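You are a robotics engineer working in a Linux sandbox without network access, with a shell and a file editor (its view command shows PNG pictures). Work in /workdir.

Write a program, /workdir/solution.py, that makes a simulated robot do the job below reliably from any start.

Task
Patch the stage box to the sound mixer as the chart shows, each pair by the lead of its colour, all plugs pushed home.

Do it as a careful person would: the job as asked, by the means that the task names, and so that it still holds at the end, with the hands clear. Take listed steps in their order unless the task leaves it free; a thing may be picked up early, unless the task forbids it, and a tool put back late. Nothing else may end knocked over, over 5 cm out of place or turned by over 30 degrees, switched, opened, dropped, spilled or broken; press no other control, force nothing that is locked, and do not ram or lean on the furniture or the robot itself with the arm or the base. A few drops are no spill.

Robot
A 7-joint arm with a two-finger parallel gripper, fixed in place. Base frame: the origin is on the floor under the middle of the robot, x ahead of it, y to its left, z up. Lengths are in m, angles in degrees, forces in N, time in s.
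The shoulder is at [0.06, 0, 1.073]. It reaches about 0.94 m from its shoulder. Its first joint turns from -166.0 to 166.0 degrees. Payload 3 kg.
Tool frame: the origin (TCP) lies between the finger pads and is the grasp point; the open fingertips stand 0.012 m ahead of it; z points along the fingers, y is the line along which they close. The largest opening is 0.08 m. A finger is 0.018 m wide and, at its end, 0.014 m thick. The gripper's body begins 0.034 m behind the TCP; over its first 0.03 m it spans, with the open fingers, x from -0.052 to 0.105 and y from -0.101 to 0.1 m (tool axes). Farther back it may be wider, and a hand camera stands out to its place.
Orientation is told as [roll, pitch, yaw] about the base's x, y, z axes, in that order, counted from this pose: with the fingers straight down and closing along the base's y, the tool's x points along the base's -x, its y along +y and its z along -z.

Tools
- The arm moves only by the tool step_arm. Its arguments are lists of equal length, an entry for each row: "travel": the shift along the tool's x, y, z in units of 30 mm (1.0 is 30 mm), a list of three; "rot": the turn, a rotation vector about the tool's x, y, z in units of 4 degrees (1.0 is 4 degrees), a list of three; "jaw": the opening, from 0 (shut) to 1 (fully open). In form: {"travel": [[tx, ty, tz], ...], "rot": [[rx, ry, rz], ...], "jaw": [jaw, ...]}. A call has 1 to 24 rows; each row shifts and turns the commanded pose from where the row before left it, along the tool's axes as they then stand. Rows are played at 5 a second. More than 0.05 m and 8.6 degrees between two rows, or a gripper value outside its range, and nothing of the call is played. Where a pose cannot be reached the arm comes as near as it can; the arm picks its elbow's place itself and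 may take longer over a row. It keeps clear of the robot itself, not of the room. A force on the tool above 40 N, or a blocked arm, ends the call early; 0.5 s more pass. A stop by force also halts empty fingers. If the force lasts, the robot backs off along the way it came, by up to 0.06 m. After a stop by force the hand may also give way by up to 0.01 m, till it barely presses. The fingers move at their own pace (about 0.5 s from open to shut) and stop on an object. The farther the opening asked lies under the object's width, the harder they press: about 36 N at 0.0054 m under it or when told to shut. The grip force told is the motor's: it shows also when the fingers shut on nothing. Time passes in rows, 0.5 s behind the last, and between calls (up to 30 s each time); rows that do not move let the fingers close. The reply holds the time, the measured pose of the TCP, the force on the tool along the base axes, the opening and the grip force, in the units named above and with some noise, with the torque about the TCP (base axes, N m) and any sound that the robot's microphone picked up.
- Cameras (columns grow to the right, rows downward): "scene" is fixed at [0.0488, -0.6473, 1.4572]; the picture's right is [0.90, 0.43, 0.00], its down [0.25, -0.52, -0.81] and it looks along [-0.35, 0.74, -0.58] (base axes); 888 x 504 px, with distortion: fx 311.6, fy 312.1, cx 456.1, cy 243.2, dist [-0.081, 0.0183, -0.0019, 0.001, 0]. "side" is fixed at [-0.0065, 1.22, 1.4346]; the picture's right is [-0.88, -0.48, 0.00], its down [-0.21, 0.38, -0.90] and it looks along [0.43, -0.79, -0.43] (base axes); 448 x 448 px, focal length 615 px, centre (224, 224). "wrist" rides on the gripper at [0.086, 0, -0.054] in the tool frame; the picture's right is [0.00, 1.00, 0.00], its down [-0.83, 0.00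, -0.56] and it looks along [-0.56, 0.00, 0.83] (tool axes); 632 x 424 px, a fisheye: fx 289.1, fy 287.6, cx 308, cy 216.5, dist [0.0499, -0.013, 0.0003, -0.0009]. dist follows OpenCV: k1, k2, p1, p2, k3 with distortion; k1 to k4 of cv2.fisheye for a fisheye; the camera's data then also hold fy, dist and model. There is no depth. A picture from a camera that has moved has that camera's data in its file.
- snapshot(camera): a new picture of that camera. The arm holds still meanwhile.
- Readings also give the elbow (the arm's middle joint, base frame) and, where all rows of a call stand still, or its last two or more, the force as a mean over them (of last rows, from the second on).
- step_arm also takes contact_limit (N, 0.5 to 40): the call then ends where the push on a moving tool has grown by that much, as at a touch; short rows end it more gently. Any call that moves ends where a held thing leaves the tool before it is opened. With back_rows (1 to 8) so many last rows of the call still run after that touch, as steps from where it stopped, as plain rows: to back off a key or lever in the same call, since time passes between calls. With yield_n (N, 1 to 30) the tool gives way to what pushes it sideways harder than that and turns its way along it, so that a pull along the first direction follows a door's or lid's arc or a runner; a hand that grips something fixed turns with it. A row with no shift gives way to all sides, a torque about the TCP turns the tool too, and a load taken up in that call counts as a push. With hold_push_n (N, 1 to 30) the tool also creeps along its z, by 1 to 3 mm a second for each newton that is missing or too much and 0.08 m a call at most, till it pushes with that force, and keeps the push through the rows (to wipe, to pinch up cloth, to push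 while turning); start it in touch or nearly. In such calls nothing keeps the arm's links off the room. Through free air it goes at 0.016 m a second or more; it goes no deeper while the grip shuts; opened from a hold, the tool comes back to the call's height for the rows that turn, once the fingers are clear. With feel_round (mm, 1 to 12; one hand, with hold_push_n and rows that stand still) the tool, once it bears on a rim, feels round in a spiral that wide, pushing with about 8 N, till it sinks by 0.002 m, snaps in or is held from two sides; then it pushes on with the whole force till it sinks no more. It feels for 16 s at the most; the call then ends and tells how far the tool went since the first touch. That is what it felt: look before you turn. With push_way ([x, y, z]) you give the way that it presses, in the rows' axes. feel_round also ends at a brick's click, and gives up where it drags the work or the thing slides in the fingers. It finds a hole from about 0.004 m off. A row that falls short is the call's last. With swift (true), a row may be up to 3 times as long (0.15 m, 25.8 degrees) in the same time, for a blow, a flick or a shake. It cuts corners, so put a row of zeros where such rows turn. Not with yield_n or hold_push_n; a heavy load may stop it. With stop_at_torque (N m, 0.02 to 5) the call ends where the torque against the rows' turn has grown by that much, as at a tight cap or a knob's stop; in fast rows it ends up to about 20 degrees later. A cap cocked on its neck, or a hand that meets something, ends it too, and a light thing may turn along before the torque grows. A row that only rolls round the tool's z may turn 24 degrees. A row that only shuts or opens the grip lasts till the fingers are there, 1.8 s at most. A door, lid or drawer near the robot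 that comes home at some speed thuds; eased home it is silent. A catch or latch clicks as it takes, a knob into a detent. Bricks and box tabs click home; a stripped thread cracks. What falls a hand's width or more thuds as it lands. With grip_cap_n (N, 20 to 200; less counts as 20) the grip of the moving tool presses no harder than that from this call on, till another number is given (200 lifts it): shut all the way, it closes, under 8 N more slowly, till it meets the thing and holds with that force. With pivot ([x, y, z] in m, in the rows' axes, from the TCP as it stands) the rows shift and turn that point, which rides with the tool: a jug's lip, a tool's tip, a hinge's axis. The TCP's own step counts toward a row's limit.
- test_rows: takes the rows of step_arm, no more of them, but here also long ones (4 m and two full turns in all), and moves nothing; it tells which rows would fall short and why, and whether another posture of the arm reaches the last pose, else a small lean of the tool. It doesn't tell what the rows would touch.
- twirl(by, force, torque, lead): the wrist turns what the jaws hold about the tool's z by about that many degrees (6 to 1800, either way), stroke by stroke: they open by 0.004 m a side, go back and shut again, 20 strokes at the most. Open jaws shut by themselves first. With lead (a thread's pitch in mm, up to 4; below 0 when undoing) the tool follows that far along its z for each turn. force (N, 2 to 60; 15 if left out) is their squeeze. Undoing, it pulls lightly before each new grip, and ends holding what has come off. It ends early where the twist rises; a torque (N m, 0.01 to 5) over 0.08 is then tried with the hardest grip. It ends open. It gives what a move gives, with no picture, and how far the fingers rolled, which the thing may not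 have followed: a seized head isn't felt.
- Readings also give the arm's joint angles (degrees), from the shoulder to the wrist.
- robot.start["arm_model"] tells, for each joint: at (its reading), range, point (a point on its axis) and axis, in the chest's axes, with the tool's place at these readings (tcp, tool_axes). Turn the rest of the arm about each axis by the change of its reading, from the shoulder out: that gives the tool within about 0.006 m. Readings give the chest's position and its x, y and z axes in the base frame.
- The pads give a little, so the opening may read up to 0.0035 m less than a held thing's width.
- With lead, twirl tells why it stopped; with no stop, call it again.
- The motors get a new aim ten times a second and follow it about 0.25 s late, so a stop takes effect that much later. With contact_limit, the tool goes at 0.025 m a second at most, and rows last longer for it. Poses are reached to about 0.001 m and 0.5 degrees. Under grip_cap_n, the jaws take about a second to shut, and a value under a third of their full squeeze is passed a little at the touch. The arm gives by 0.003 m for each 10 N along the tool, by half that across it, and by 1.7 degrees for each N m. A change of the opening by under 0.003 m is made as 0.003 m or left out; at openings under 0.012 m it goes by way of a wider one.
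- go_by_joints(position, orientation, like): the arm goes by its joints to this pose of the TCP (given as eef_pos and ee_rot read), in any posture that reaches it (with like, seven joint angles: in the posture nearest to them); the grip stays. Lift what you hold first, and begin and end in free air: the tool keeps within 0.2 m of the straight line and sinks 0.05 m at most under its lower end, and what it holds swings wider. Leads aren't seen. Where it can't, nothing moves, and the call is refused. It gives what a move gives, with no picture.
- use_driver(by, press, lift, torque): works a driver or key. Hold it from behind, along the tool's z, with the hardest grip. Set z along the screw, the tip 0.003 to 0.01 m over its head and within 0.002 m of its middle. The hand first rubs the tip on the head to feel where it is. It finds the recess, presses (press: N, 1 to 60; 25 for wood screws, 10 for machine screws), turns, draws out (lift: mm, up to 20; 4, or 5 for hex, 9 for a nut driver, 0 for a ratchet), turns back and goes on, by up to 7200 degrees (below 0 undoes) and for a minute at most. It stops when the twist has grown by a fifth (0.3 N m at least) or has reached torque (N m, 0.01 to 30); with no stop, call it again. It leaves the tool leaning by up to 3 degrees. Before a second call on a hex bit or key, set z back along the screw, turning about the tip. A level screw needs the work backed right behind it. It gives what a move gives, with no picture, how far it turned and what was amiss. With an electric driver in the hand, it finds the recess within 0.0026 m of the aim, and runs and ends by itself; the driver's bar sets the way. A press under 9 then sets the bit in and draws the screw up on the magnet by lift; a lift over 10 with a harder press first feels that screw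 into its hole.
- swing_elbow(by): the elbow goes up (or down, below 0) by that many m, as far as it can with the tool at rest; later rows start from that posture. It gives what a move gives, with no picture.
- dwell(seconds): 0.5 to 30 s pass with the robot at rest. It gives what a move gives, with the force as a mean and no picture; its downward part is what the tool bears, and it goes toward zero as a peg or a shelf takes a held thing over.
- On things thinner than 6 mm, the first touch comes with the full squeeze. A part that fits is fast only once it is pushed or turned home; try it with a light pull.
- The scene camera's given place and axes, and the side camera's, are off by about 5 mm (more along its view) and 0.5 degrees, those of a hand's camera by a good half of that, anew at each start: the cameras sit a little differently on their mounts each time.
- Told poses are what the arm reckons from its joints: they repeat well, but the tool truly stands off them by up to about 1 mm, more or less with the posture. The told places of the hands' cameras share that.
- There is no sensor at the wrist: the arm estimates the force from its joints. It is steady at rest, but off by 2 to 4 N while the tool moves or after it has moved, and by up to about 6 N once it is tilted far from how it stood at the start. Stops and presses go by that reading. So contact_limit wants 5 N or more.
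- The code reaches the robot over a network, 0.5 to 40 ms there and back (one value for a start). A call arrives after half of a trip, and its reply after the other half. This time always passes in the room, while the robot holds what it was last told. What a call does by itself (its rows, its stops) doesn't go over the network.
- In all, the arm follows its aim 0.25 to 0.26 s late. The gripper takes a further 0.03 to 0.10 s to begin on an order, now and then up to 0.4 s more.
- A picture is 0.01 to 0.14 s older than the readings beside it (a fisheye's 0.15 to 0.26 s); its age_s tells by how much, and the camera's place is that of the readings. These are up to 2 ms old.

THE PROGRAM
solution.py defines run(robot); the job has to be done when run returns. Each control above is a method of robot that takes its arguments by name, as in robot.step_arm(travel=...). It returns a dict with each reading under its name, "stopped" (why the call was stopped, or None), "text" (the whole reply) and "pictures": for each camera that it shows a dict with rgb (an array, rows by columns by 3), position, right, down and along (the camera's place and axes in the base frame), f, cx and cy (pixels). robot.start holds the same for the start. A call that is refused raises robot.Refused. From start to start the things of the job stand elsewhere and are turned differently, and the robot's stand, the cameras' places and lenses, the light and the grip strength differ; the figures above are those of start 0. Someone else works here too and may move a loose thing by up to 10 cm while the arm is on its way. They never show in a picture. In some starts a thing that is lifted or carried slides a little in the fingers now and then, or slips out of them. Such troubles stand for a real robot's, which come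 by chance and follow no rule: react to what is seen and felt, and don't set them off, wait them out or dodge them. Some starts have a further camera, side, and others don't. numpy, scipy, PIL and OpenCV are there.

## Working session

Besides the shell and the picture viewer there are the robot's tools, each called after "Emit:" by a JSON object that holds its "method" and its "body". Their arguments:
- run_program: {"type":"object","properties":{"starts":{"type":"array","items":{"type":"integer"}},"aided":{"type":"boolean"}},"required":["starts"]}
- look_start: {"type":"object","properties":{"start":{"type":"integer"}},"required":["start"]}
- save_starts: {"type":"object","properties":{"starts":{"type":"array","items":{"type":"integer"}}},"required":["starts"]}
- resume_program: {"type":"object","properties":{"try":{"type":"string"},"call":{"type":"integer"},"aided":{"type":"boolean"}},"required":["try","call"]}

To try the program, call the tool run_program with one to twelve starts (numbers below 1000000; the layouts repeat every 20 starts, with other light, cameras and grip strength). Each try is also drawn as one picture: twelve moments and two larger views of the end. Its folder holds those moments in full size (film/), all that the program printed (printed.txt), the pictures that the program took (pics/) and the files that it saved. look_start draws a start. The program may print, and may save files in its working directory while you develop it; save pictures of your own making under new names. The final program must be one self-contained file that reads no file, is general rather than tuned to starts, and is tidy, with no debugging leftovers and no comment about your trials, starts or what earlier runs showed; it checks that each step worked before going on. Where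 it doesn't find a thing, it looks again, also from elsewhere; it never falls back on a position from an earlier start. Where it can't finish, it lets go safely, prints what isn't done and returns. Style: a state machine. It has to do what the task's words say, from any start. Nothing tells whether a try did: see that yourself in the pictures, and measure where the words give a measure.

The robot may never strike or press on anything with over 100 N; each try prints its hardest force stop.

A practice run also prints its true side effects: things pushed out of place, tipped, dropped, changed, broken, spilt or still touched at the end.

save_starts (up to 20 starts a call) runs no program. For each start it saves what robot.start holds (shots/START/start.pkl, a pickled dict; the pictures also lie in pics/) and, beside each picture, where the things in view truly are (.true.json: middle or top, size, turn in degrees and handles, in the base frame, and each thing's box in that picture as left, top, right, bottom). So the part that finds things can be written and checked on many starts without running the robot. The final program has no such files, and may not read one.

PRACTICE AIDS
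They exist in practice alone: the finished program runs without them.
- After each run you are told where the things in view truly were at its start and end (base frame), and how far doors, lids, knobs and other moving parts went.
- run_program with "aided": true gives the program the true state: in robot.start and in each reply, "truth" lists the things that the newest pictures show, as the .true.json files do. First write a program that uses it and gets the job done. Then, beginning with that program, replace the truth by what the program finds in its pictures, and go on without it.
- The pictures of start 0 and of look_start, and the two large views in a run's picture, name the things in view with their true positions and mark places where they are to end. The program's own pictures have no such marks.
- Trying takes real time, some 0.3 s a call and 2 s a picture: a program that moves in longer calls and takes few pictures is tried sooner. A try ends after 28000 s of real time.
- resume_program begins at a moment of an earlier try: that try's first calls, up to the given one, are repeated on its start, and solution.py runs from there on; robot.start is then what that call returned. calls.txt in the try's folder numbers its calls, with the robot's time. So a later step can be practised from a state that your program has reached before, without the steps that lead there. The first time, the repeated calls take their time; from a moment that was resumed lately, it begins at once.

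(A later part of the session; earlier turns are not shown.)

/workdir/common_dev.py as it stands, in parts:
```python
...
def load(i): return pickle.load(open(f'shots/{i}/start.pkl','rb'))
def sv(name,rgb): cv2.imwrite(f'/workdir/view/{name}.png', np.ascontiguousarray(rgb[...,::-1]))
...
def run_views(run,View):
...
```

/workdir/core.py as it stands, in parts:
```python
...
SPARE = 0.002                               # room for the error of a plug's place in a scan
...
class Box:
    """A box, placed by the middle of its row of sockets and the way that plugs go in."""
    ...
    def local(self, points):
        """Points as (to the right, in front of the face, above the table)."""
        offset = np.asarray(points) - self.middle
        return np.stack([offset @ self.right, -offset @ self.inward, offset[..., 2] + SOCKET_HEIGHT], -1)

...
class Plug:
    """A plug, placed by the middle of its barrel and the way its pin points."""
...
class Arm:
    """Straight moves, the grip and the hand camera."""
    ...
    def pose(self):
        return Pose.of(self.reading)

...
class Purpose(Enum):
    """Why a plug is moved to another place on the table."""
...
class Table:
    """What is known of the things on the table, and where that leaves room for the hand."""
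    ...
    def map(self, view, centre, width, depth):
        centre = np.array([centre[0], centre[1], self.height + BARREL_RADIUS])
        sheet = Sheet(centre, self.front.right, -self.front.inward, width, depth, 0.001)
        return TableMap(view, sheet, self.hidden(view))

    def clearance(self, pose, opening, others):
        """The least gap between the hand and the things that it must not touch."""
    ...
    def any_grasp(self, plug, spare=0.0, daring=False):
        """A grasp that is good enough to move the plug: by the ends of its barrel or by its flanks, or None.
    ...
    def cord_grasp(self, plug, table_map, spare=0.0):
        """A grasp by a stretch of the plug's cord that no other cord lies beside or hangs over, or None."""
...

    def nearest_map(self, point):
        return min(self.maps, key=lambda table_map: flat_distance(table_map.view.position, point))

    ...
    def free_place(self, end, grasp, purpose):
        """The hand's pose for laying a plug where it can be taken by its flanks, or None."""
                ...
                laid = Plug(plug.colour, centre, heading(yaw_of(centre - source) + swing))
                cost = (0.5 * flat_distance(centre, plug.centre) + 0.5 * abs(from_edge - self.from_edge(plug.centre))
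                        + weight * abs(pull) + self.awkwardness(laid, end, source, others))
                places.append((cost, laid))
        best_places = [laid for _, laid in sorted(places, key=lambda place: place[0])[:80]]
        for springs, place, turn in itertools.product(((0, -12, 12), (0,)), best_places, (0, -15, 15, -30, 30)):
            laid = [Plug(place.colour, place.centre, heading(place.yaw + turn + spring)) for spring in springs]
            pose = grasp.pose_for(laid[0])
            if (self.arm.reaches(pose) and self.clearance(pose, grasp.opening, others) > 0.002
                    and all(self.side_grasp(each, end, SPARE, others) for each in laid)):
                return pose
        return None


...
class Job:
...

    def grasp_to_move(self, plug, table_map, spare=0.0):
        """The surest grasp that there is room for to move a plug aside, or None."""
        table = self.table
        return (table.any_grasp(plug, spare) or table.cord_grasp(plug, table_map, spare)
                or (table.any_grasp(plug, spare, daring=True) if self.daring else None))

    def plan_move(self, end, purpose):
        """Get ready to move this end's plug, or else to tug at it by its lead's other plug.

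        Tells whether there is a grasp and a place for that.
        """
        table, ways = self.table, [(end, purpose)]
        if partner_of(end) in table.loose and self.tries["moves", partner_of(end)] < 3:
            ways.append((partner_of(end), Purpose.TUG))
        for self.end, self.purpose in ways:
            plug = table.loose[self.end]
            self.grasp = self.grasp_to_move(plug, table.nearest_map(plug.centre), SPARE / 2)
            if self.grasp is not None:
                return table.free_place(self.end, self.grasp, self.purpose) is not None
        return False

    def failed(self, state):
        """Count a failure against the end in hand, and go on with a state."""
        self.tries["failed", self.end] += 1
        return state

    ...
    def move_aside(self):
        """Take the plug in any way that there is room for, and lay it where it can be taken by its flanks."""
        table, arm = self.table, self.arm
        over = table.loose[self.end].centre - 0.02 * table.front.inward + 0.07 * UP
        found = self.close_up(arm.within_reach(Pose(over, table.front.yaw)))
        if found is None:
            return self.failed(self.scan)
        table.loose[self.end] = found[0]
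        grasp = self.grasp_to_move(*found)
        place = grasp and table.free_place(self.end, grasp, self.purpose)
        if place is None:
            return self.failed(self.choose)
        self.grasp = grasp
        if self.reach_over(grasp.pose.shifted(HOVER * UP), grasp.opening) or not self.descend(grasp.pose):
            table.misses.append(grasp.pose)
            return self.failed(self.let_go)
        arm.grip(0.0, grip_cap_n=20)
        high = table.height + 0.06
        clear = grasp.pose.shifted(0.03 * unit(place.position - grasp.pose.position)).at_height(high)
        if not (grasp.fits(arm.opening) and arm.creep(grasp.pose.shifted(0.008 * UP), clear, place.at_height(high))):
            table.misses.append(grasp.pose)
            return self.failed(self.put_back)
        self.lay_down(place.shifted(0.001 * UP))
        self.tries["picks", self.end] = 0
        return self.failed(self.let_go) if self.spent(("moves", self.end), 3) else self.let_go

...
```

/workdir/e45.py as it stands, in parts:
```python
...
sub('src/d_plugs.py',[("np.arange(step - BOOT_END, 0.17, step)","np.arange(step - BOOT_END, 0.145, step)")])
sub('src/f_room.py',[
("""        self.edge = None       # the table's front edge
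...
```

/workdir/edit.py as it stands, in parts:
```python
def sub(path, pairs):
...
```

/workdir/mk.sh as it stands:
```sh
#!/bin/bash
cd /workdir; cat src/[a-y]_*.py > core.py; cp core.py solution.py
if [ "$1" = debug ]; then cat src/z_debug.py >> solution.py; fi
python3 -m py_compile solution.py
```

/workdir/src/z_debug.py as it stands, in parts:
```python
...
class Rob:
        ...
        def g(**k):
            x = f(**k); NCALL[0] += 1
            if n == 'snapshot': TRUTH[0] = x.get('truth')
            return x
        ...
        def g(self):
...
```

```bash
cd /workdir && sed -n 400,600p src/g_job.py; cat t40.py; cat src/z_debug.py; cat mkres.py
```

```text
        """How far the held plug's tip is in its socket."""
        return (self.in_room(self.held).point(PIN_END) - self.hole) @ self.table.boxes[self.end[1]].inward

    def insert(self):
        """Enter the hole gently, feeling for it if need be, and push the plug in."""
        arm, inward = self.arm, self.table.boxes[self.end[1]].inward
        arm.heard = ""
        arm.shift((0.01 - self.depth()) * inward, step=0.001, contact_limit=12)
        if self.depth() < 0.004:
            arm.wait(3, hold_push_n=10, feel_round=4, push_way=(inward @ arm.axes).tolist())
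        if self.depth() < 0.004:
            arm.shift(-0.03 * inward, step=0.005)
            return self.failed(self.put_back) if self.spent(("aims", self.end), 1) else self.aim
        arm.shift((HOME_DEPTH - 0.007 - self.depth()) * inward + SAG * UP, step=0.002, contact_limit=15)
        self.ease_in(HOME_DEPTH + 0.003 - self.depth(), self.table.steadiness(self.end) + 3)
        return self.release

    def ease_in(self, way, most):
        """Push on by small steps and stop soon after the snap, lest the box be shoved along.

        Tells whether the push grew to `most` before there was a snap.
        """
        arm, inward = self.arm, self.table.boxes[self.end[1]].inward
        start, steps_after_snap = arm.position, 0
        for _ in range(24):
            steps_after_snap += "snap" in arm.heard
            stopped = arm.opening < 0.006 or arm.shift(0.0012 * inward)
            push = -inward @ arm.reading["wrist_force"]
            if push > most and not stopped and "snap" not in arm.heard:
                return True
            if stopped or steps_after_snap == 3 or (arm.position - start) @ inward > way or push > 32:
                break
        return False

    def release(self):
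        """Open the fingers and draw them up."""
        if "snap" in self.arm.heard:
            self.snapped.add(self.end)
        self.open_fingers(0.022, 0.025)
        return self.check

    def gap(self, end, view):
        """How far a plug in its socket is from home, or None if it isn't seen there."""
        home = self.table.seated_plug(end)
        slack = np.array([0.003, 0.0007, 0.0005, 1.0, 0.5])
        plug = max((fit_plug(Plug(end[0], home.point(-proud), home.axis), view, slack, pin=False)
                    for proud in (0.002, 0.011, 0.02)), key=lambda plug: plug.score)
        return float((home.centre - plug.centre) @ home.axis) if plug.score > 0.75 else None

    def gap_from_above(self):
        """Look down on the socket that is being worked on, and measure its plug's gap."""
        table, end = self.table, self.end
        over = table.seated_plug(end).point(-0.01) + 0.065 * UP
        self.reach_over(self.arm.within_reach(Pose(over, table.boxes[end[1]].yaw, table.lean_for(end))), 0.022)
        return self.gap(end, self.arm.look())

    def check(self):
        """See whether the plug is home.  Unless it plainly is, its box may have been pushed along."""
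        table, end, presses = self.table, self.end, self.tries["presses", self.end]
        self.proud = self.gap_from_above() if end in self.snapped and not presses else None
        if self.proud is None or abs(self.proud) > HOME_TOLERANCE:
            table.track_boxes(self.look_from(table.boxes[end[1]], 0, *OVERVIEW))
            self.proud = self.gap_from_above()
        self.home.discard(end)
        if self.proud is None or self.proud > 2 * HOME_TOLERANCE:
            self.snapped.discard(end)
        if self.proud is None:
            table.seated.discard(end)
            return self.failed(self.scan)
        table.seated.add(end)
        if end in self.snapped:
            is_home = self.proud < HOME_TOLERANCE or presses >= 1
        else:
            is_home = self.proud < HOME_TOLERANCE / 2 and presses >= 2
        if is_home:
            self.home.add(end)
        shoved = flat_distance(table.boxes[end[1]].middle, table.surveyed[end[1]].middle) > FARTHEST_SHOVE
        return self.scan if is_home or presses >= (2 if shoved else 5) else self.press

    def press(self):
        """Push a plug home by the back of its barrel, with the fingers nearly shut round its boot.

        A plug that is stiffer than its box is steady takes brisk strokes, against which the box's mass holds it.
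        """
        arm, table = self.arm, self.table
        self.tries["presses", self.end] += 1
        arm.heard = ""
        home, lead_in = table.seated_plug(self.end), 0.004
        behind = home.point(-self.proud - BARREL_HALF - lead_in - FINGER_HALF_WIDTH)
        if self.descend(Pose(behind + (FINGERTIP - 0.007) * UP, home.yaw, table.lean_for(self.end))):
            arm.grip(0.0095)
            arm.shift((lead_in - 0.001) * home.axis)
            way, most = max(self.proud, 0) + 0.004, table.steadiness(self.end) - 2
            for _ in range(0 if self.end in self.snapped else 2):
                if not self.ease_in(way, most) or arm.stroke(home.axis):
                    break
            else:
                self.ease_in(way, most + 5)
            arm.shift(-0.008 * home.axis, step=0.004)
        return self.release

    def inspect(self):
        """Look at every socket once more, as one lead may have tugged at another."""
        table = self.table
        for number, box in enumerate(table.boxes):
            table.track_boxes(self.look_from(box, 0, *OVERVIEW))
            for half in (-1, 1):
                view = self.look_from(table.boxes[number], 0.06 * half, 0.025, TRAVEL_HEIGHT, lean=4)
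                for end, index in table.sockets.items():
                    if end[1] == number and (index - (SOCKETS - 1) / 2) * half > 0:
                        gap = self.gap(end, view)
                        if gap is None or gap > 2 * HOME_TOLERANCE:
                            self.home.discard(end)
                        settled = end not in table.seated if gap is None else end in self.home and gap < HOME_TOLERANCE
                        if not settled and not self.spent(("doubts", end), 2):
                            self.end = end
                            return self.check
        return self.wind_up

    # ---- states: when a step has failed, and the end

    def put_back(self):
        """Lay a held plug down where it was taken."""
        arm, pose = self.arm, self.grasp.pose
        height = max(arm.position[2], self.table.height + CARRY_HEIGHT) if self.held else arm.position[2]
        if arm.opening > 0.002 and not arm.move(arm.pose.at_height(height), pose.at_height(height), step=0.02):
            self.lay_down(pose.shifted(0.003 * UP))
        return self.let_go

    def let_go(self):
        """Open the fingers as wide as they came down, and draw them up."""
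        self.open_fingers(self.arm.asked_opening or max(self.grasp.opening, 0.026), 0.04)
        return self.scan if self.table is not None and self.table.sockets else self.look_round

    def unhook(self):
        """Get a cord off the fingers: go back to where it caught, open wider, and step farther aside each time."""
        arm, count = self.arm, self.tries["snags"]
        if self.parted is None:
            return self.give_up
        low = self.parted.shifted(0.015 * UP)
        arm.move(low.at_height(max(arm.position[2], low.position[2])), step=0.02)
        arm.creep(low)
        arm.grip(0.065)
        arm.creep(low.shifted(0.012 * (count // 2) * (-1) ** count * low.axes[:, 1]))
        return self.scan

    def give_up(self):
        """Lay down whatever is in the fingers, and take the hand clear if that can be done."""
        if self.spent("givings up", 1):
            return self.report
        if self.grasp is not None and self.arm.asked_opening == 0:
            self.put_back()
            self.let_go()
        return self.wind_up

    def wind_up(self):
        """Take the hand clear."""
        if self.table is not None:
            front = self.table.front
            self.travel(Pose(front.middle - 0.16 * front.inward + 0.22 * UP, front.yaw), FULL_OPENING)
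        return self.report

    def report(self):
        """Tell what isn't done."""
        if self.table is None or not self.table.sockets:
            print("Not done: no lead is plugged in, as the boxes or the chart could not be made out.")
        elif len(self.home) == len(self.table.sockets):
            print("All leads are plugged in as the chart shows.")
        else:
            for colour, box in sorted(set(self.table.sockets) - self.home):
                print(f"Not done: the {colour} lead is not home in the {('stage box', 'mixer')[box]}.")
        return None


def run(robot):
    Job(robot).run()
from common_dev import *
import core
from core import *
L,V=run_views('040_start1014',View); t=L[2]['table']; print(L[2]['state'])
class R: start=load(14); Refused=Exception
arm=Arm(R); arm.reading=L[2]['reading']
T=Table(arm,[Box(*b) for b in t['boxes']],None); T.sockets=t['sockets']; T.seated=t['seated']; T.loose={e:Plug(**p) for e,p in t['loose'].items()}
for j in (1,2):
    v=V[j]; a=np.sign(T.front.local(v.position)[0])*0.2; T.maps.append(T.map(v,T.front.middle+a*T.front.right-0.14*T.front.inward,0.56,0.42))
T.edge=Box(T.front.middle-0.262*T.front.inward,44.94)
e=('green',1); p=T.loose[e]; g=T.any_grasp(p,SPARE/2)
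if __name__=='__main__':
    print(T.front.local(p.centre),g.pose, T.front.yaw)
    from collections import Counter
    C=Counter(); seen=[]
    _r=arm.reaches; _c=T.clearance; _s=T.side_grasp; ins=[0]
    def r(pose,m=0.0):
        x=_r(pose,m)
        if not ins[0]: C['reach',bool(x)]+=1; seen.append(T.front.local(pose.position)[:2])
        return x
    def c(*a):
        x=_c(*a)
        if not ins[0]: C['clear',x>0.002]+=1
        return x
    def s(*a):
        ins[0]=1; x=_s(*a); ins[0]=0; C['side',x is not None]+=1; return x
    arm.reaches=r; T.clearance=c; T.side_grasp=s
    print(T.free_place(e,g,Purpose.MAKE_ROOM),C); seen=np.array(seen); print(seen.min(0),seen.max(0))
    gc=T.cord_grasp(p,T.nearest_map(p.centre),SPARE/2); print(gc and (gc.opening,T.front.local(gc.pose.position)))
    if gc: print(T.free_place(e,gc,Purpose.MAKE_ROOM))


# ---------------- debug only ----------------
from copy import deepcopy
import pickle, time, traceback
np.set_printoptions(precision=4, suppress=True, linewidth=200)
LOG = []; LINES = []
STOP_AFTER = None
RESUME = None
def say(*a): LINES.append(" ".join(str(x) for x in a))
def mm(v): return np.round(np.asarray(v) * 1000, 1).tolist()
_look = Arm.look
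def look(self):
    v = _look(self); LOG.append(dict(reading={k: x for k, x in self.reading.items() if k not in ('pictures', 'text','truth')}, mount=self.mount_error.copy(), state=CUR[0], end=CUR[1], truth=TRUTH[0]))
    say(f"  pic {len(LOG)}"); return v
Arm.look = look
CUR = [None, None]; TRUTH = [None]; NCALL = [0]
_play = Arm.play
def play(self, travel, rot, **o):
    r = _play(self, travel, rot, **o); x = self.reading
    F = np.array(x['wrist_force'])
    if QUIET[0] is not None: QUIET[0].append(x); return r
    if r or 'grip_cap_n' in o or 'feel_round' in o or x.get('heard') or np.linalg.norm(F) > 8 or 'short' in x['text']:
        say(f"  call{NCALL[0]} t{x['t']:.0f} {o} F{x['wrist_force']} op{x['opening']} rot{x['ee_rot']} heard={x.get('heard')} stop={r}", 'SHORT' if 'short' in x['text'] else '')
    return r
Arm.play = play
_unt = Arm.untwist
def untwist(self):
    a = self.reading['joint angles']; t = self.reading['t']; _unt(self); say('  untwist', a, self.reading['joint angles'], round(self.reading['t'] - t, 1), self.reading['stopped'])
Arm.untwist = untwist
_free = Table.free_place
def free_place(self, end, g, d):
    t = time.process_time(); p = _free(self, end, g, d)
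    if CUR[0] != 'choose' or p is None: say('  place', end, d.name, f"grasp op{g.opening:.3f} yaw{wrap(g.pose.yaw - self.front.yaw):.0f} lean{g.pose.lean:.0f} roll{g.pose.roll:.0f} w{g.width*1000:.0f} ->", None if p is None else (mm(self.front.local(p.position)[:2]), round(wrap(p.yaw - self.front.yaw))), f"{time.process_time() - t:.1f}s")
    return p
Table.free_place = free_place
_fit = fit_plug
def fit_plug(g, view, slack, pin=True):
    p = _fit(g, view, slack, pin); side = unit(np.cross(UP, g.axis)); d = p.centre - g.centre
    say(f"  fit {p.colour} d{mm([d @ g.axis, d @ side, d[2]])} yaw{wrap(p.yaw - g.yaw):.1f} slope{p.slope:.1f} z{p.centre[2]:.4f} s{p.score:.2f}")
    LOG[-1].setdefault('fits', []).append((deepcopy(g.__dict__), deepcopy(p.__dict__), slack)); return p
_gap = Job.gap
def gap(self, end, view):
    d = _gap(self, end, view); say(f"  gap {end} {d if d is None else round(d * 1000, 1)} heard={self.arm.heard}"); return d
Job.gap = gap
_push = Job.ease_in
def ease_in(self, way, most):
    QUIET[0] = []; inward = self.table.boxes[self.end[1]].inward; p0 = self.arm.position; d0 = self.depth() if self.held else 0
    r = _push(self, way, most); R = QUIET[0]; QUIET[0] = None
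    say(f"  push from {d0 * 1000:.1f} way {way * 1000:.1f} most {most:.0f} stiff {r}:", ' '.join(f"{(np.array(x['eef_pos']) - p0) @ inward * 1000:.1f}/{-inward @ x['wrist_force']:.0f}{'*' if x.get('heard') else ''}" for x in R), 'grip', R[-1]['grip_force'] if R else '')
    return r
Job.ease_in = ease_in
_stroke = Arm.stroke
def stroke(self, d):
    p0 = self.position; r = _stroke(self, d); say(f"  stroke {(self.position - p0) @ d * 1000:.1f} heard={self.heard}"); return r
Arm.stroke = stroke
_desc = Job.descend
def descend(self, pose):
    r = _desc(self, pose); say(f"  descend {r} miss{mm((self.arm.position - pose.position) @ pose.axes)} F{self.arm.reading['wrist_force']}"); return r
Job.descend = descend
QUIET = [None]; TR = []
_track = track_box
def track_box(view, box, marks):
    f = _track(view, box, marks); e = [0, 5]
    if f is not None:
        s = match_marks(top_marks(view, f, 0.05), marks); TR.append((s[45:56, 45:56].max(), max(s[45:56, :21].max(), s[45:56, 80:].max())))
    if f is None or np.abs(f.socket(e) - box.socket(e)).max() > 0.0007: say('  track', None if f is None else (mm(box.local(f.socket(e))[:, :2] - box.local(box.socket(e))[:, :2])))
    return f
class Rob:
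    def __init__(s, r): s.r = r; s.start = r.start; s.Refused = r.Refused
    def __getattr__(s, n):
        f = getattr(s.r, n)
        def g(**k):
            x = f(**k); NCALL[0] += 1
            if n == 'snapshot': TRUTH[0] = x.get('truth')
            return x
        return g
def run(robot):
    rob = Rob(robot); t0 = time.process_time(); short = []
    if RESUME:
        import base64, zlib
        S = pickle.loads(zlib.decompress(base64.b64decode(RESUME))); rob.start = {**S['start'], **robot.start}
    job = Job(rob)
    if RESUME:
        job.arm.mount_error = S['mount']; job.arm.shoulder = S['shoulder']
        T = job.table = Table(job.arm, [Box(*b) for b in S['boxes']], S['marks']); T.sockets = S['sockets']; T.seated = S['seated']; T.edge = Box(*S['edge'])
        job.home = set(T.seated); job.snapped = set(T.seated); job.look_round = lambda: job.scan
    def wrap_state(name):
        f = getattr(Job, name)
        def g(self):
            CUR[:] = name, self.end
            say(f"{name} {self.end if name not in ('scan', 'choose') else ''} call{NCALL[0]} t{self.arm.reading['t']:.0f}")
            n = f(self); T = self.table
            if name == 'survey_boxes' and T: say('  ', T.boxes, mm(self.arm.mount_error[:3]), np.degrees(self.arm.mount_error[3:]))
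            if name == 'study_chart': say('  ', T.sockets)
            if name == 'scan':
                if T.edge is not None and not hasattr(T,'said'): T.said = say('   edge', mm(T.front.local(T.edge.middle)[1]), T.edge.yaw)
                say('  ', ' '.join(f"{e[0][0]}{e[1]}:{p.score:.2f}({T.front.local(p.centre)[0]*1000:.0f},{T.front.local(p.centre)[1]*1000:.0f},{wrap(p.yaw-T.front.yaw):.0f})" for e, p in T.loose.items()))
            if name == 'aim' and self.held: say('  held', mm(self.held.centre), self.held.axis, 'hole', mm(self.hole - T.socket(self.end)) if hasattr(self, 'hole') else '')
            if T and LOG: LOG[-1]['table'] = dict(boxes=[(b.middle, b.yaw) for b in T.boxes], sockets=dict(T.sockets), seated=set(T.seated), loose={e: p.__dict__.copy() for e, p in T.loose.items()})
            if name in ('pick_up', 'move_aside', 'put_back', 'press', 'unhook') : short.append(f"{self.purpose.name[:2].lower() if name == 'move_aside' else name[:2] if name != 'pick_up' else ''}{self.end[0][0]}{self.end[1]}" + ('' if n.__name__ == 'carry' or name != 'pick_up' else '!'))
            if STOP_AFTER and STOP_AFTER(name, self): return None
            return n
        g.__name__ = name
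        setattr(Job, name, g)
    for name in STATES: 
        if hasattr(Job, name): wrap_state(name)
    try: job.run()
    except Exception: say(traceback.format_exc()); print(traceback.format_exc()[-600:])
    print(' '.join(short), f"| pics {len(LOG)} calls {NCALL[0]} cpu {time.process_time() - t0:.0f}", 'track min %.2f margin %.2f' % (min(a for a, b in TR), min(a - b for a, b in TR)) if TR else '')
    pickle.dump(LOG, open('log.pkl', 'wb')); open('trace.txt', 'w').write("\n".join(LINES))
STATES = "look_round survey_boxes study_chart scan choose pick_up move_aside carry aim insert release check press inspect put_back let_go unhook wind_up".split()
"""mkres.py RUN CALL [python expr of (name, job) to stop after]"""
import sys,zlib,base64,subprocess
subprocess.run(['./mk.sh','debug'])
from common_dev import *
import core
run,call=sys.argv[1],sys.argv[2]
d=glob.glob(f'runs/{run}*')[0]; lines=open(d+'/trace.txt').read().split('\n')
k=next(i for i,l in enumerate(lines) if l.startswith(f'scan  call{call} '))
i=[int(l.split()[1]) for l in lines[:k] if l.startswith('  pic ')][-1]
L,V=run_views(run,core.View)
t=L[i]['table']; t0=next(l['table'] for l in L[1:] if 'table' in l); s=[n for n in range(1,len(L)) if L[n]['state']=='survey_boxes']
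b0=[core.Box(*b) for b in t0['boxes']]; mount=L[i]['mount']; marks=[]
for ns,b in zip((s[-2:],s[-6:-4]),b0):
    vs=[V[n] for n in ns]; [v.correct(mount) for v in vs]; marks.append(core.known_marks(vs,b))
if os.environ.get('SEATED'): t['seated']={({c[0]:c for c in core.COLOURS}[x[0]],int(x[1])) for x in os.environ['SEATED'].split()}
f=[n for n in range(1,len(L)) if L[n]['state']=='scan'][:2]; e=core.find_edge([V[n] for n in f],core.between(b0),0.18)
st=load(int(re.search(r'start(\d+)',d).group(1))%20); st={k:v for k,v in st.items() if k in('arm_model','chest axes','chest position')}
sh=st["chest position"]+np.array(st["chest axes"]).T@st["arm_model"]["point"][1]
S=dict(start=st,shoulder=sh,mount=mount,boxes=t['boxes'],marks=marks,sockets=t['sockets'],seated=t['seated'],edge=(e.middle,e.yaw))
open('solution.py','a').write(f"\nRESUME = {base64.b64encode(zlib.compress(pickle.dumps(S)))!r}\n"+(f"STOP_AFTER = lambda name, job: {sys.argv[3]}\n" if len(sys.argv)>3 else ''))
print(len(t['seated']),'seated')
```

```bash
cd /workdir && cat src/a_head.py | sed -n 1,140p; cat src/e_arm.py
```

```text
"""Patch the stage box to the sound mixer as the chart shows.

The hand camera finds the two rows of sockets and reads the chart against the
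labels on the boxes.  Then one plug after the other is picked up, measured in
the fingers and pushed home.  A plug that the hand cannot take from the side is
first taken by the ends of its barrel or by its cord, and laid where there is room.

Lengths are in metres and angles in degrees.
"""
import itertools
from collections import Counter
from copy import copy
from dataclasses import dataclass, replace
from enum import Enum, auto
from functools import cached_property, lru_cache

import cv2
import numpy as np
from scipy.optimize import least_squares, linear_sum_assignment
from scipy.spatial.transform import Rotation

UP = np.array([0.0, 0.0, 1.0])

# A plug, measured along its axis from the middle of its barrel.
BARREL_HALF, BARREL_RADIUS = 0.0152, 0.007
PIN_END, PIN_RADIUS = 0.045, 0.0032
BOOT_END, BOOT_MIDDLE = -0.025, -0.0205
SEEN_BARREL = (-0.0148, 0.0151, 0.00675)    # its back, front and radius, as their edges show in a picture
SEEN_PIN = (0.044, 0.003)                   # the same for its tip and radius
CORD_RADIUS, CORD_LENGTH = 0.0025, 0.51
CORD_BEND, EASY_SPAN = 0.11, 0.45           # a seated plug's cord bends so far back, and then spans this
HUES = {"red": (335, 372), "orange": (12, 41), "yellow": (41, 75), "green": (95, 170), "blue": (182, 232)}
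COLOURS = (*HUES, "white")

# A box and its row of sockets.
SOCKETS, SOCKET_PITCH, SOCKET_HEIGHT = 6, 0.04, 0.04
RING_RADIUS, HOLE_RADIUS, LABEL_RISE = 0.0086, 0.004, 0.022
HOME_DEPTH, HOME_TOLERANCE = 0.0305, 0.0015  # of a pin's tip behind the ring
BOX_LENGTH, BOX_DEPTH, BOX_HEIGHT = 0.26, 0.12, 0.076
BOX_FRICTION, FRICTION_RADIUS = 28.0, 0.07    # N, and the lever at which it resists a turn
FARTHEST_SHOVE = 0.03
USUAL_TABLE_HEIGHT = 0.75

# The arm and the hand.
WRIST_TO_TCP, WRIST_OFFSET, LONGEST_STRETCH = 0.207, 0.088, 0.708
YAW_RANGE = (-108, 198)
FINGERTIP, FINGER_HALF_WIDTH, FULL_OPENING = 0.012, 0.009, 0.08

# How the hand works.
DEEP_GRIP = 0.0048                          # the fingertips' depth under a plug's axis
PINCH_RISE, PINCH_OPENING = 0.004, 0.044    # their height over it, and their gap, for a pinch
SAG = 0.0006                                # by how much a pin that has entered its hole is raised
SPARE = 0.002                               # room for the error of a plug's place in a scan
HOVER, CARRY_HEIGHT, TRAVEL_HEIGHT = 0.045, 0.1, 0.135
PAD_GIVE = 0.001                            # by which the opening reads less than a held thing's width
TUG_LENGTH = 0.07                           # by which a plug is drawn out of a tight spot by its cord
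SNAG_FORCE = 7.5                            # N; far less than it takes to drag a box by a cord
OVERVIEW = (0.1, 0.2, 0, -15)               # the hand for a view from above: out, height, turn and lean


# --------------------------------------------------------------------------
# Geometry
# --------------------------------------------------------------------------

def unit(v):
    v = np.asarray(v, float)
    return v / (np.linalg.norm(v, axis=-1, keepdims=True) + 1e-12)


def heading(yaw):
    """The level unit vector at this yaw."""
    return np.array([np.cos(np.radians(yaw)), np.sin(np.radians(yaw)), 0.0])


def yaw_of(v):
    return float(np.degrees(np.arctan2(v[1], v[0])))


def wrap(angle):
    return (angle + 180.0) % 360.0 - 180.0


def flat_distance(a, b):
    return float(np.linalg.norm((np.asarray(a) - b)[:2]))


def tool_axes(yaw, lean=0.0, roll=0.0):
    """Tool axes with the camera facing `yaw` and the fingers leaning that way by `lean`."""
    turn = Rotation.from_euler("xyz", [roll, -lean, yaw], degrees=True)
    return turn.as_matrix() @ np.diag([-1.0, 1.0, -1.0])


@dataclass
class Pose:
    """A place of the TCP, with the hand's angles as in `tool_axes`."""
    position: np.ndarray
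    yaw: float
    lean: float = 0.0
    roll: float = 0.0

    @classmethod
    def of(cls, reading):
        roll, pitch, yaw = reading["ee_rot"]
        return cls(np.array(reading["eef_pos"], float), yaw, -pitch, roll)

    @cached_property
    def axes(self):
        return tool_axes(self.yaw, self.lean, self.roll)

    def shifted(self, offset):
        return replace(self, position=self.position + offset)

    def at_height(self, z):
        return self.shifted((z - self.position[2]) * UP)

    def is_like(self, other):
        return (flat_distance(self.position, other.position) < 0.008
                and abs(wrap(self.yaw - other.yaw)) < 10 and abs(self.lean - other.lean) < 5)

    def spun(self, angle):
        """The pose turned about the line of the fingers."""
        axes = self.axes @ Rotation.from_euler("z", angle, degrees=True).as_matrix()
        roll, pitch, yaw = Rotation.from_matrix(axes @ tool_axes(0)).as_euler("xyz", degrees=True)
        return Pose(self.position, yaw, -pitch, roll)


def hand_parts(opening):
    """The hand as blocks, each with its limits along the tool's x, y and z."""
    half = opening / 2
    parts = [((-0.052, -0.02), (-0.017, 0.017), (-0.09, -0.044)),
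             ((0.06, 0.1), (-0.014, 0.014), (-0.075, -0.048))]
    for side in (-1, 1):
        parts.append(((-0.0095, 0.0095), (side * half, side * (half + 0.0135)), (-0.011, FINGERTIP)))
        parts.append(((-0.011, 0.011), (side * (half + 0.005), side * (half + 0.022)), (-0.034, -0.009)))
        for y in np.arange(0, 0.1, 0.025):
            parts.append(((-0.019, 0.019), (side * y, side * (y + 0.026)), (-0.07, -0.034)))
    return parts


def grid(*axes):
# --------------------------------------------------------------------------
# The arm
# --------------------------------------------------------------------------

class Snagged(Exception):
    """Something holds the empty hand back."""


class Arm:
    """Straight moves, the grip and the hand camera."""

    def __init__(self, robot):
        self.robot, self.reading = robot, robot.start
        chest = np.array(robot.start["chest axes"]).T
        self.shoulder = robot.start["chest position"] + chest @ robot.start["arm_model"]["point"][1]
        self.asked_opening = FULL_OPENING
        self.mount_error = np.zeros(6)
        self.heard = ""

    @property
    def pose(self):
        return Pose.of(self.reading)

    @property
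    def position(self):
        return self.pose.position

    @property
    def axes(self):
        return self.pose.axes

    @property
    def opening(self):
        return self.reading["opening"]

    def unwound(self, position, yaw):
        """The yaw as the last joint has to reach it, counted from the arm's own direction."""
        return (yaw - yaw_of(position - self.shoulder) + 135) % 360 - 135

    def stretch(self, pose):
        """How far the wrist is from the shoulder in a pose."""
        along = pose.axes[:, 2]
        offset = pose.position - WRIST_TO_TCP * along - self.shoulder
        sideways = np.linalg.norm(offset - (offset @ along) * along)
        return float(np.hypot(sideways - WRIST_OFFSET, offset @ along))

    def reaches(self, pose, margin=0.0):
        return (self.stretch(pose) <= LONGEST_STRETCH - margin
                and YAW_RANGE[0] <= self.unwound(pose.position, pose.yaw) <= YAW_RANGE[1])

    def within_reach(self, pose):
        """The pose, drawn toward the shoulder as far as needed."""
        while self.stretch(pose) > LONGEST_STRETCH - 0.01:
            pose = pose.shifted(0.005 * unit((self.shoulder - pose.position) * [1, 1, 0]))
        return pose

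    def play(self, travel, rot, **options):
        """Play rows given in m and degrees.  Tells why they were stopped, or None."""
        jaw = min(self.asked_opening / FULL_OPENING, 1.0)
        for first in range(0, len(travel), 24):
            rows = slice(first, first + 24)
            self.reading = self.robot.step_arm(travel=(np.array(travel[rows]) / 0.03).tolist(),
                                               rot=(np.array(rot[rows]) / 4).tolist(),
                                               jaw=[jaw] * len(travel[rows]), **options)
            self.heard += str(self.reading.get("heard") or "")
            if self.reading["stopped"]:
                return self.reading["stopped"]
        return None

    def move(self, *poses, step=0.035, turn=7.0, **options):
        """Go through the poses in straight lines.  Tells why it was stopped, or None."""
        def angles(pose):
            yaw = yaw_of(pose.position - self.shoulder) + self.unwound(pose.position, pose.yaw)
            return np.array([yaw, pose.lean, pose.roll])

        position, axes, start = self.position, self.axes, angles(self.pose)
        travel, rot = [], []
        for pose in poses:
            end, way = angles(pose), pose.position - position
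            count = int(max(np.linalg.norm(way) / step, np.linalg.norm(end - start) / turn)) + 1
            for k in range(1, count + 1):
                following = tool_axes(*(start + (end - start) * k / count))
                travel.append(axes.T @ way / count)
                rot.append(Rotation.from_matrix(axes.T @ following).as_rotvec(degrees=True))
                axes = following
            travel.append(np.zeros(3))
            rot.append(np.zeros(3))
            position, start = pose.position, end
        return self.play(travel, rot, **options)

    def creep(self, *poses):
        """Go through the poses gently, as a cord may have caught on the hand.  Tells whether it got there."""
        for pose in poses:
            stopped = self.move(pose, step=0.012, turn=4, contact_limit=SNAG_FORCE)
            if stopped and ("force" not in stopped or self.move(pose, step=0.012, turn=4, contact_limit=SNAG_FORCE)):
                return False
        return True

    def shift(self, offset, step=0.002, **options):
        """Shift the commanded pose, keeping any push that it has."""
        count = int(np.linalg.norm(offset) / step) + 1
        return self.play([self.axes.T @ offset / count] * count, [np.zeros(3)] * count, **options)

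    def stroke(self, direction):
        """Push briskly, and ease off again."""
        return self.play([self.axes.T @ direction * length for length in (0.02, -0.008)], np.zeros((2, 3)))

    def wait(self, rows=1, **options):
        return self.play([np.zeros(3)] * rows, [np.zeros(3)] * rows, **options)

    def is_at(self, pose):
        return np.linalg.norm(self.position - pose.position) < 0.0025 and abs(wrap(self.pose.yaw - pose.yaw)) < 3

    def is_pulled(self):
        return np.linalg.norm(self.reading["wrist_force"]) > SNAG_FORCE

    def is_twisted(self):
        """Whether the elbow or the forearm has drifted to where the joints would run into their limits."""
        joints = self.reading["joint angles"]
        return abs(joints[2]) > 40 or abs(joints[4]) > 100

    def untwist(self):
        """Bring the elbow back over the line from the shoulder to the hand."""
        like = [yaw_of(self.position - self.shoulder), 15, 0, self.reading["joint angles"][3], 0, 50,
                -self.unwound(self.position, self.pose.yaw)]
        self.reading = self.robot.go_by_joints(position=self.position.tolist(), orientation=self.reading["ee_rot"],
                                               like=[float(angle) for angle in like])

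    def grip(self, opening, **options):
        self.asked_opening = opening
        self.wait(3, **options)

    def look(self):
        picture = self.robot.snapshot(camera="wrist")["pictures"]["wrist"]
        return View(picture, self.reading, self.mount_error)
```

```bash
cd /workdir && head -60 runs/040_start1014/trace.txt | cut -c1-220; cat common_dev.py | head -60
```

```text
scan  call0 t796
  pic 1
  pic 2
   edge 262.0 44.93614141015257
   r1:0.97(206,155,-74) r0:0.97(-351,215,99) o1:0.93(414,193,-91) g1:0.91(229,28,-51) b1:0.97(348,128,-77) w1:0.97(317,47,-68)
choose  call6 t804
move_aside ('green', 1) call6 t804
  pic 3
  fit green d[-0.7, 0.4, -0.0] yaw2.2 slope-0.0 z0.7472 s0.83
  fit green d[-0.1, 1.5, -1.4] yaw1.9 slope0.0 z0.7458 s0.84
  place ('green', 1) MAKE_ROOM grasp op0.044 yaw36 lean28 roll0 w30 -> None 0.6s
choose  call9 t810
  place ('green', 1) MAKE_ROOM grasp op0.044 yaw36 lean28 roll0 w30 -> None 0.6s
  place ('green', 1) MAKE_ROOM grasp op0.044 yaw36 lean28 roll0 w30 -> None 0.6s
  place ('green', 1) MAKE_ROOM grasp op0.044 yaw36 lean28 roll0 w30 -> None 0.5s
pick_up ('red', 1) call9 t810
  pic 4
  fit red d[-1.8, 0.3, -0.0] yaw-2.8 slope-0.0 z0.7472 s0.95
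  fit red d[-3.1, 0.4, 2.2] yaw-2.6 slope-3.2 z0.7494 s0.95
  descend True miss[-1.0, -0.8, -0.1] F[0.6, 0.9, 0.5]
  call16 t825 {'grip_cap_n': 200} F[0.6, 1.1, 0.4] op0.0126 rot[-0.2, -1.0, -30.6] heard=None stop=None 
  pic 5
  fit red d[1.0, -0.1, -1.7] yaw-0.3 slope-1.7 z0.8301 s0.96
carry ('red', 1) call18 t829
aim ('red', 1) call20 t836
  pic 6
  fit red d[0.1, -0.0, -0.6] yaw0.2 slope0.3 z0.7799 s0.91
  held [-1.8, -0.1, 9.9] [-0.9994 -0.0012  0.034 ] hole [-0.1, 0.1, 0.2]
insert ('red', 1) call23 t838
  call25 t844 {'contact_limit': 15} F[-7.2, -6.4, 0.3] op0.0126 rot[0.0, -1.7, 44.4] heard=None stop=None 
  push from 20.2 way 13.3 most 24 stiff False: 1.0/11 2.5/11 3.2/10 4.7/10 5.5/9 7.2/10 8.1/9 9.6/9* 10.3/9 10.5/12 10.5/15 grip 33.2
release ('red', 1) call36 t852
check ('red', 1) call38 t855
  pic 7
  fit red d[2.8, 0.1, 0.2] yaw0.6 slope-0.1 z0.7805 s0.94
  fit red d[10.9, 0.0, 0.6] yaw0.5 slope-0.0 z0.7808 s0.93
  fit red d[7.3, 0.1, 0.4] yaw0.1 slope0.1 z0.7807 s0.48
  gap ('red', 1) -0.8 heard=snap
scan  call40 t857
  pic 8
  pic 9
   r0:0.98(-329,212,97) o1:0.93(414,193,-90) g1:0.90(228,29,-51) b1:0.97(346,129,-75) w1:0.96(323,45,-65)
choose  call47 t866
move_aside ('green', 1) call47 t866
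  pic 10
  fit green d[-0.2, 0.2, -0.0] yaw4.4 slope-0.0 z0.7472 s0.83
  fit green d[0.7, 1.8, -2.0] yaw3.7 slope0.4 z0.7452 s0.83
  place ('green', 1) MAKE_ROOM grasp op0.044 yaw37 lean28 roll-0 w30 -> None 0.5s
choose  call50 t871
  place ('green', 1) MAKE_ROOM grasp op0.044 yaw37 lean28 roll-0 w30 -> None 0.5s
  place ('green', 1) MAKE_ROOM grasp op0.044 yaw37 lean28 roll-0 w30 -> None 0.5s
  place ('green', 1) MAKE_ROOM grasp op0.044 yaw37 lean28 roll-0 w30 -> None 0.4s
move_aside ('white', 1) call50 t871
  pic 11
  fit white d[-2.8, 0.5, -0.0] yaw-2.9 slope-0.0 z0.7472 s0.82
  fit white d[-3.1, 0.3, 0.3] yaw-2.9 slope-0.8 z0.7475 s0.85
  place ('white', 1) MAKE_ROOM grasp op0.044 yaw26 lean-0 roll0 w30 -> ([325.8, 88.4], -3) 0.3s
  descend True miss[0.2, -0.1, 0.6] F[1.0, 0.3, -0.1]
  call58 t887 {'grip_cap_n': 20} F[0.4, 1.2, -0.9] op0.0292 rot[-0.1, 0.0, 70.9] heard=None stop=None 
let_go ('white', 1) call63 t896
import pickle, numpy as np, cv2, json
def load(i): return pickle.load(open(f'shots/{i}/start.pkl','rb'))
def sv(name,rgb): cv2.imwrite(f'/workdir/view/{name}.png', np.ascontiguousarray(rgb[...,::-1]))
def sheet(ims,cols):
    h=max(i.shape[0] for i in ims); w=max(i.shape[1] for i in ims)
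    rows=(len(ims)+cols-1)//cols
    o=np.zeros((rows*h,cols*w,3),np.uint8)
    for k,i in enumerate(ims):
        if i.ndim==2: i=np.dstack([i]*3)
        o[k//cols*h:k//cols*h+i.shape[0],k%cols*w:k%cols*w+i.shape[1]]=i
    return o
import glob,os,re
def surveys():
    o={}
    for f in sorted(glob.glob('/workdir/runs/00[45]_start*/log.pkl')):
        o[int(re.search(r'start(\d+)',f).group(1))]=f
    return dict(sorted(o.items()))

def survey_views(k,View):
    L=pickle.load(open(surveys()[k],'rb'))
    return L,{i:View(s['pictures']['wrist'],s['last']) for i,s in enumerate(L) if 'wrist' in s['pictures'] and 'last' in s}
def run_views(run,View):
    from PIL import Image
    d=glob.glob(f'/workdir/runs/{run}*')[0]
    L=pickle.load(open(d+'/log.pkl','rb')); fs=sorted((f for f in glob.glob(d+'/pics/*_wrist.png') if not f.endswith('/000_wrist.png')),key=lambda f:int(os.path.basename(f).split('_')[0]))
    class Lazy:
        def __len__(s): return len(L)
        def __getitem__(s,i):   # 1-based, as in trace.txt
            f=fs[i-1]; p=json.load(open(f[:-4]+'.json')); p['rgb']=np.array(Image.open(f).convert('RGB'))
            return View(p,L[i-1]['reading'],L[i-1]['mount'])
    return [None]+L,Lazy()

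def rebuild(run,i):
    """Table as it was after the scan that ended with picture i."""
    import core
    L,V=run_views(run,core.View); k=int(re.search(r'start(\d+)',glob.glob(f'/workdir/runs/{run}*')[0]).group(1))
    class R: start=load(k%20); Refused=Exception
    arm=core.Arm(R); arm.reading=L[i]['reading']; t=L[i]['table']
    T=core.Table(arm,[core.Box(*b) for b in t['boxes']],None); T.sockets=t['sockets']; T.seated=t['seated']
    T.loose={e:core.Plug(**p) for e,p in t['loose'].items()}
    j=i
    while L[j]['state']=='scan':
        v=V[j]; a=np.sign(T.front.local(v.position)[0])*0.2
        T.maps.append(T.map(v,T.front.middle+a*T.front.right-0.14*T.front.inward,0.56,0.42)); j-=1
    f=[n for n in range(1,len(L)) if L[n]['state']=='scan'][:2]
    T.edge=core.find_edge([V[n] for n in f],T.front,0.18)
    return L,V,T
```

```bash
cd /workdir && cat > t40.py <<'EOF'
from common_dev import *
import core
from core import *
L,V=run_views('040_start1014',View); t=L[2]['table']
class R: start=load(14); Refused=Exception
arm=Arm(R); arm.reading=L[2]['reading']
T=Table(arm,[Box(*b) for b in t['boxes']],None); T.sockets=t['sockets']; T.seated=t['seated']; T.loose={e:Plug(**p) for e,p in t['loose'].items()}
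for j in (1,2):
    v=V[j]; a=np.sign(T.front.local(v.position)[0])*0.2; T.maps.append(T.map(v,T.front.middle+a*T.front.right-0.14*T.front.inward,0.56,0.42))
T.edge=Box(T.front.middle-0.262*T.front.inward,44.94)
e=('green',1); p=Plug(**L[3]['fits'][0][1]); T.loose[e]=p; g=T.any_grasp(p)
near=T.map(V[3],p.centre,0.32,0.32)
if __name__=='__main__':
    print(T.front.local(p.centre),g.pose, T.front.yaw)
    from collections import Counter
    C=Counter(); seen=[]
    _r=arm.reaches; _c=T.clearance; _s=T.side_grasp; ins=[0]
    def r(pose,m=0.0):
        x=_r(pose,m)
        if not ins[0]: C['reach',bool(x)]+=1; seen.append(T.front.local(pose.position)[:2])
        return x
    def c(*a):
        x=_c(*a)
        if not ins[0]: C['clear',x>0.002]+=1; C['cl%.4f'%x]+=1
        return x
    def s(*a):
        ins[0]=1; x=_s(*a); ins[0]=0; C['side',x is not None]+=1; return x
    arm.reaches=r; T.clearance=c; T.side_grasp=s
    print(T.free_place(e,g,Purpose.MAKE_ROOM),C.most_common(12)); seen=np.array(seen); print(seen.min(0),seen.max(0))
    C.clear()
    gc=T.cord_grasp(p,near); print(gc and (gc.opening,T.front.local(gc.pose.position)))
    if gc: print(T.free_place(e,gc,Purpose.MAKE_ROOM))
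    sv('a',np.vstack([V[1].rgb,V[3].rgb]) if hasattr(V[1],'rgb') else V[3].image)
EOF
python3 t40.py
```

```text
[0.22752959 0.02908083 0.0069998 ] Pose(position=array([0.56859691, 0.28710424, 0.75994979]), yaw=np.float64(81.15701998277639), lean=np.float64(28.0), roll=np.float64(6.3611093629270335e-15)) 45.18614141015257
None [(('reach', True), 800), (('clear', False), 800), ('cl0.0012', 748), ('cl-0.0020', 6), ('cl-0.0015', 4), ('cl-0.0013', 4), ('cl-0.0021', 2), ('cl0.0010', 2), ('cl-0.0049', 2), ('cl-0.0034', 2), ('cl-0.0005', 2), ('cl-0.0051', 2)]
[0.18439581 0.10511506] [0.30281527 0.24306895]Traceback (most recent call last):
  File "/workdir/t40.py", line 31, in <module>
    gc=T.cord_grasp(p,near); print(gc and (gc.opening,T.front.local(gc.pose.position)))
  File "/workdir/core.py", line 1231, in cord_grasp
    return self.best_grasp(ways(), [plug, *self.others(plug)], spare)
           ~~~~~~~~~~~~~~~^^^^^^^^^^^^^^^^^^^^^^^^^^^^^^^^^^^^^^^^^^^
  File "/workdir/core.py", line 1160, in best_grasp
    if self.arm.reaches(grasp.pose, 2 * spare) and sum(map(grasp.pose.is_like, self.misses)) < 2:
       ~~~~~~~~~~~~~~~~^^^^^^^^^^^^^^^^^^^^^^^
  File "/workdir/t40.py", line 20, in r
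    if not ins[0]: C['reach',bool(x)]+=1; seen.append(T.front.local(pose.position)[:2])
                                          ^^^^^^^^^^^
AttributeError: 'numpy.ndarray' object has no attribute 'append'
```

```bash
cd /workdir && cat > e46.py <<'EOF'
from edit import sub
sub('src/f_room.py',[
("""    def nearest_map(self, point):
""","""    def grasps_to_move(self, plug, table_map, spare, daring):
        \"\"\"The grasps that there is room for to move a plug aside, the surest first.\"\"\"
        grasps = [self.any_grasp(plug, spare), self.cord_grasp(plug, table_map, spare)]
        if daring and grasps[0] is None:
            grasps.append(self.any_grasp(plug, spare, daring))
        return [grasp for grasp in grasps if grasp is not None]

    def nearest_map(self, point):
"""),
("self.clearance(pose, grasp.opening, others) > 0.002\n","self.clearance(pose, grasp.opening, others) > 0.001\n"),
])
sub('src/g_job.py',[
(("    def grasp_to_move(self","    def plan_move("),'''    def find_place(self, grasps):
        """Settle on the first of some grasps with which the plug can be laid elsewhere: the pose for that, or None."""
        for grasp in grasps:
            place = self.table.free_place(self.end, grasp, self.purpose)
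            if place is not None:
                self.grasp = grasp
                return place
        return None

'''),
("""            self.grasp = self.grasp_to_move(plug, table.nearest_map(plug.centre), SPARE / 2)
            if self.grasp is not None:
                return table.free_place(self.end, self.grasp, self.purpose) is not None
""","""            grasps = table.grasps_to_move(plug, table.nearest_map(plug.centre), SPARE / 2, self.daring)
            if grasps:
                return self.find_place(grasps) is not None
"""),
("""        grasp = self.grasp_to_move(*found)
        place = grasp and table.free_place(self.end, grasp, self.purpose)
        if place is None:
            return self.failed(self.choose)
        self.grasp = grasp
""","""        place = self.find_place(table.grasps_to_move(*found, 0.0, self.daring))
        if place is None:
            return self.failed(self.choose)
        grasp = self.grasp
"""),
])
EOF
cat edit.py; PYTHONPATH=. python3 e46.py && ./mk.sh debug && sed -n 243,275p src/g_job.py && awk 'length>120' core.py
```

```text
def sub(path, pairs):
    s=open(path).read()
    for a,b in pairs:
        if isinstance(a,tuple):
            i=s.index(a[0]); j=s.index(a[1],i) if a[1] else len(s); s=s[:i]+b+s[j:]
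        else:
            assert a in s,(path,a); s=s.replace(a,b)
    open(path,'w').write(s)
                return self.pick_up
        return self.inspect if self.spent("idle scans", 3) else self.scan

    def find_place(self, grasps):
        """Settle on the first of some grasps with which the plug can be laid elsewhere: the pose for that, or None."""
        for grasp in grasps:
            place = self.table.free_place(self.end, grasp, self.purpose)
            if place is not None:
                self.grasp = grasp
                return place
        return None

    def plan_move(self, end, purpose):
        """Get ready to move this end's plug, or else to tug at it by its lead's other plug.

        Tells whether there is a grasp and a place for that.
        """
        table, ways = self.table, [(end, purpose)]
        if partner_of(end) in table.loose and self.tries["moves", partner_of(end)] < 3:
            ways.append((partner_of(end), Purpose.TUG))
        for self.end, self.purpose in ways:
            plug = table.loose[self.end]
            grasps = table.grasps_to_move(plug, table.nearest_map(plug.centre), SPARE / 2, self.daring)
            if grasps:
                return self.find_place(grasps) is not None
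        return False

    def failed(self, state):
        """Count a failure against the end in hand, and go on with a state."""
        self.tries["failed", self.end] += 1
        return state

    # ---- states: taking a plug
```

```bash
cd /workdir && SEATED="y1 o0 w0 b0 g0 y0" python3 mkres.py 038_start1014 396
```

```text
6 seated
```

Emit:
{"method": "resume_program", "body": {"try": "037_start1014", "call": 530}}

```text
start 1014: the program ran to its end; ended at 1228 s after 302 calls; force stops 0; side effects: none; picture: runs/041_start1014/film.png
truly, at the start (base frame, m): red lead middle [0.321, 0.435, 0.744]; red plug middle [0.112, 0.63, 0.747], turned -140.0 degrees; red plug middle [0.573, 0.303, 0.747], turned -11.0 degrees; yellow lead middle [0.265, 0.326, 0.743]; yellow plug middle [0.062, 0.533, 0.747], turned -137.0 degrees; yellow plug middle [0.47, 0.121, 0.747], turned 47.0 degrees; green lead middle [0.376, 0.466, 0.743]; green plug middle [0.168, 0.668, 0.747], turned -134.0 degrees; green plug middle [0.586, 0.266, 0.747], turned 48.0 degrees; blue lead middle [0.401, 0.315, 0.743]; blue plug middle [0.197, 0.52, 0.747], turned 49.0 degrees; blue plug middle [0.615, 0.118, 0.747], turned -136.0 degrees; white lead middle [0.423, 0.356, 0.743]; white plug middle [0.207, 0.549, 0.747], turned 52.0 degrees; white plug middle [0.638, 0.161, 0.747], turned -139.0 degrees; orange lead middle [0.311, 0.356, 0.743]
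truly, at the end (base frame, m): red lead middle [0.293, 0.425, 0.755]; red plug middle [0.247, 0.645, 0.78], turned -40.0 degrees; red plug middle [0.488, 0.415, 0.78], turned -47.0 degrees; yellow lead middle [0.269, 0.425, 0.758]; yellow plug middle [0.277, 0.618, 0.78], turned -37.0 degrees; yellow plug middle [0.459, 0.443, 0.78], turned 144.0 degrees; green lead middle [0.329, 0.399, 0.756]; green plug middle [0.307, 0.592, 0.78], turned 136.0 degrees; green plug middle [0.544, 0.358, 0.78], turned -46.0 degrees; blue lead middle [0.368, 0.349, 0.758]; blue plug middle [0.337, 0.565, 0.78], turned -2.0 degrees; blue plug middle [0.573, 0.33, 0.78], turned -46.0 degrees; white lead middle [0.38, 0.385, 0.757]; white plug middle [0.367, 0.539, 0.78], turned -39.0 degrees; white plug middle [0.516, 0.386, 0.78], turned -44.0 degrees; orange lead middle [0.401, 0.305, 0.758]
All leads are plugged in as the chart shows.
mag1 r1 maw1 w1 g1 b1 r0 o1 | pics 50 calls 302 cpu 25 track min 0.88 margin 0.39
```

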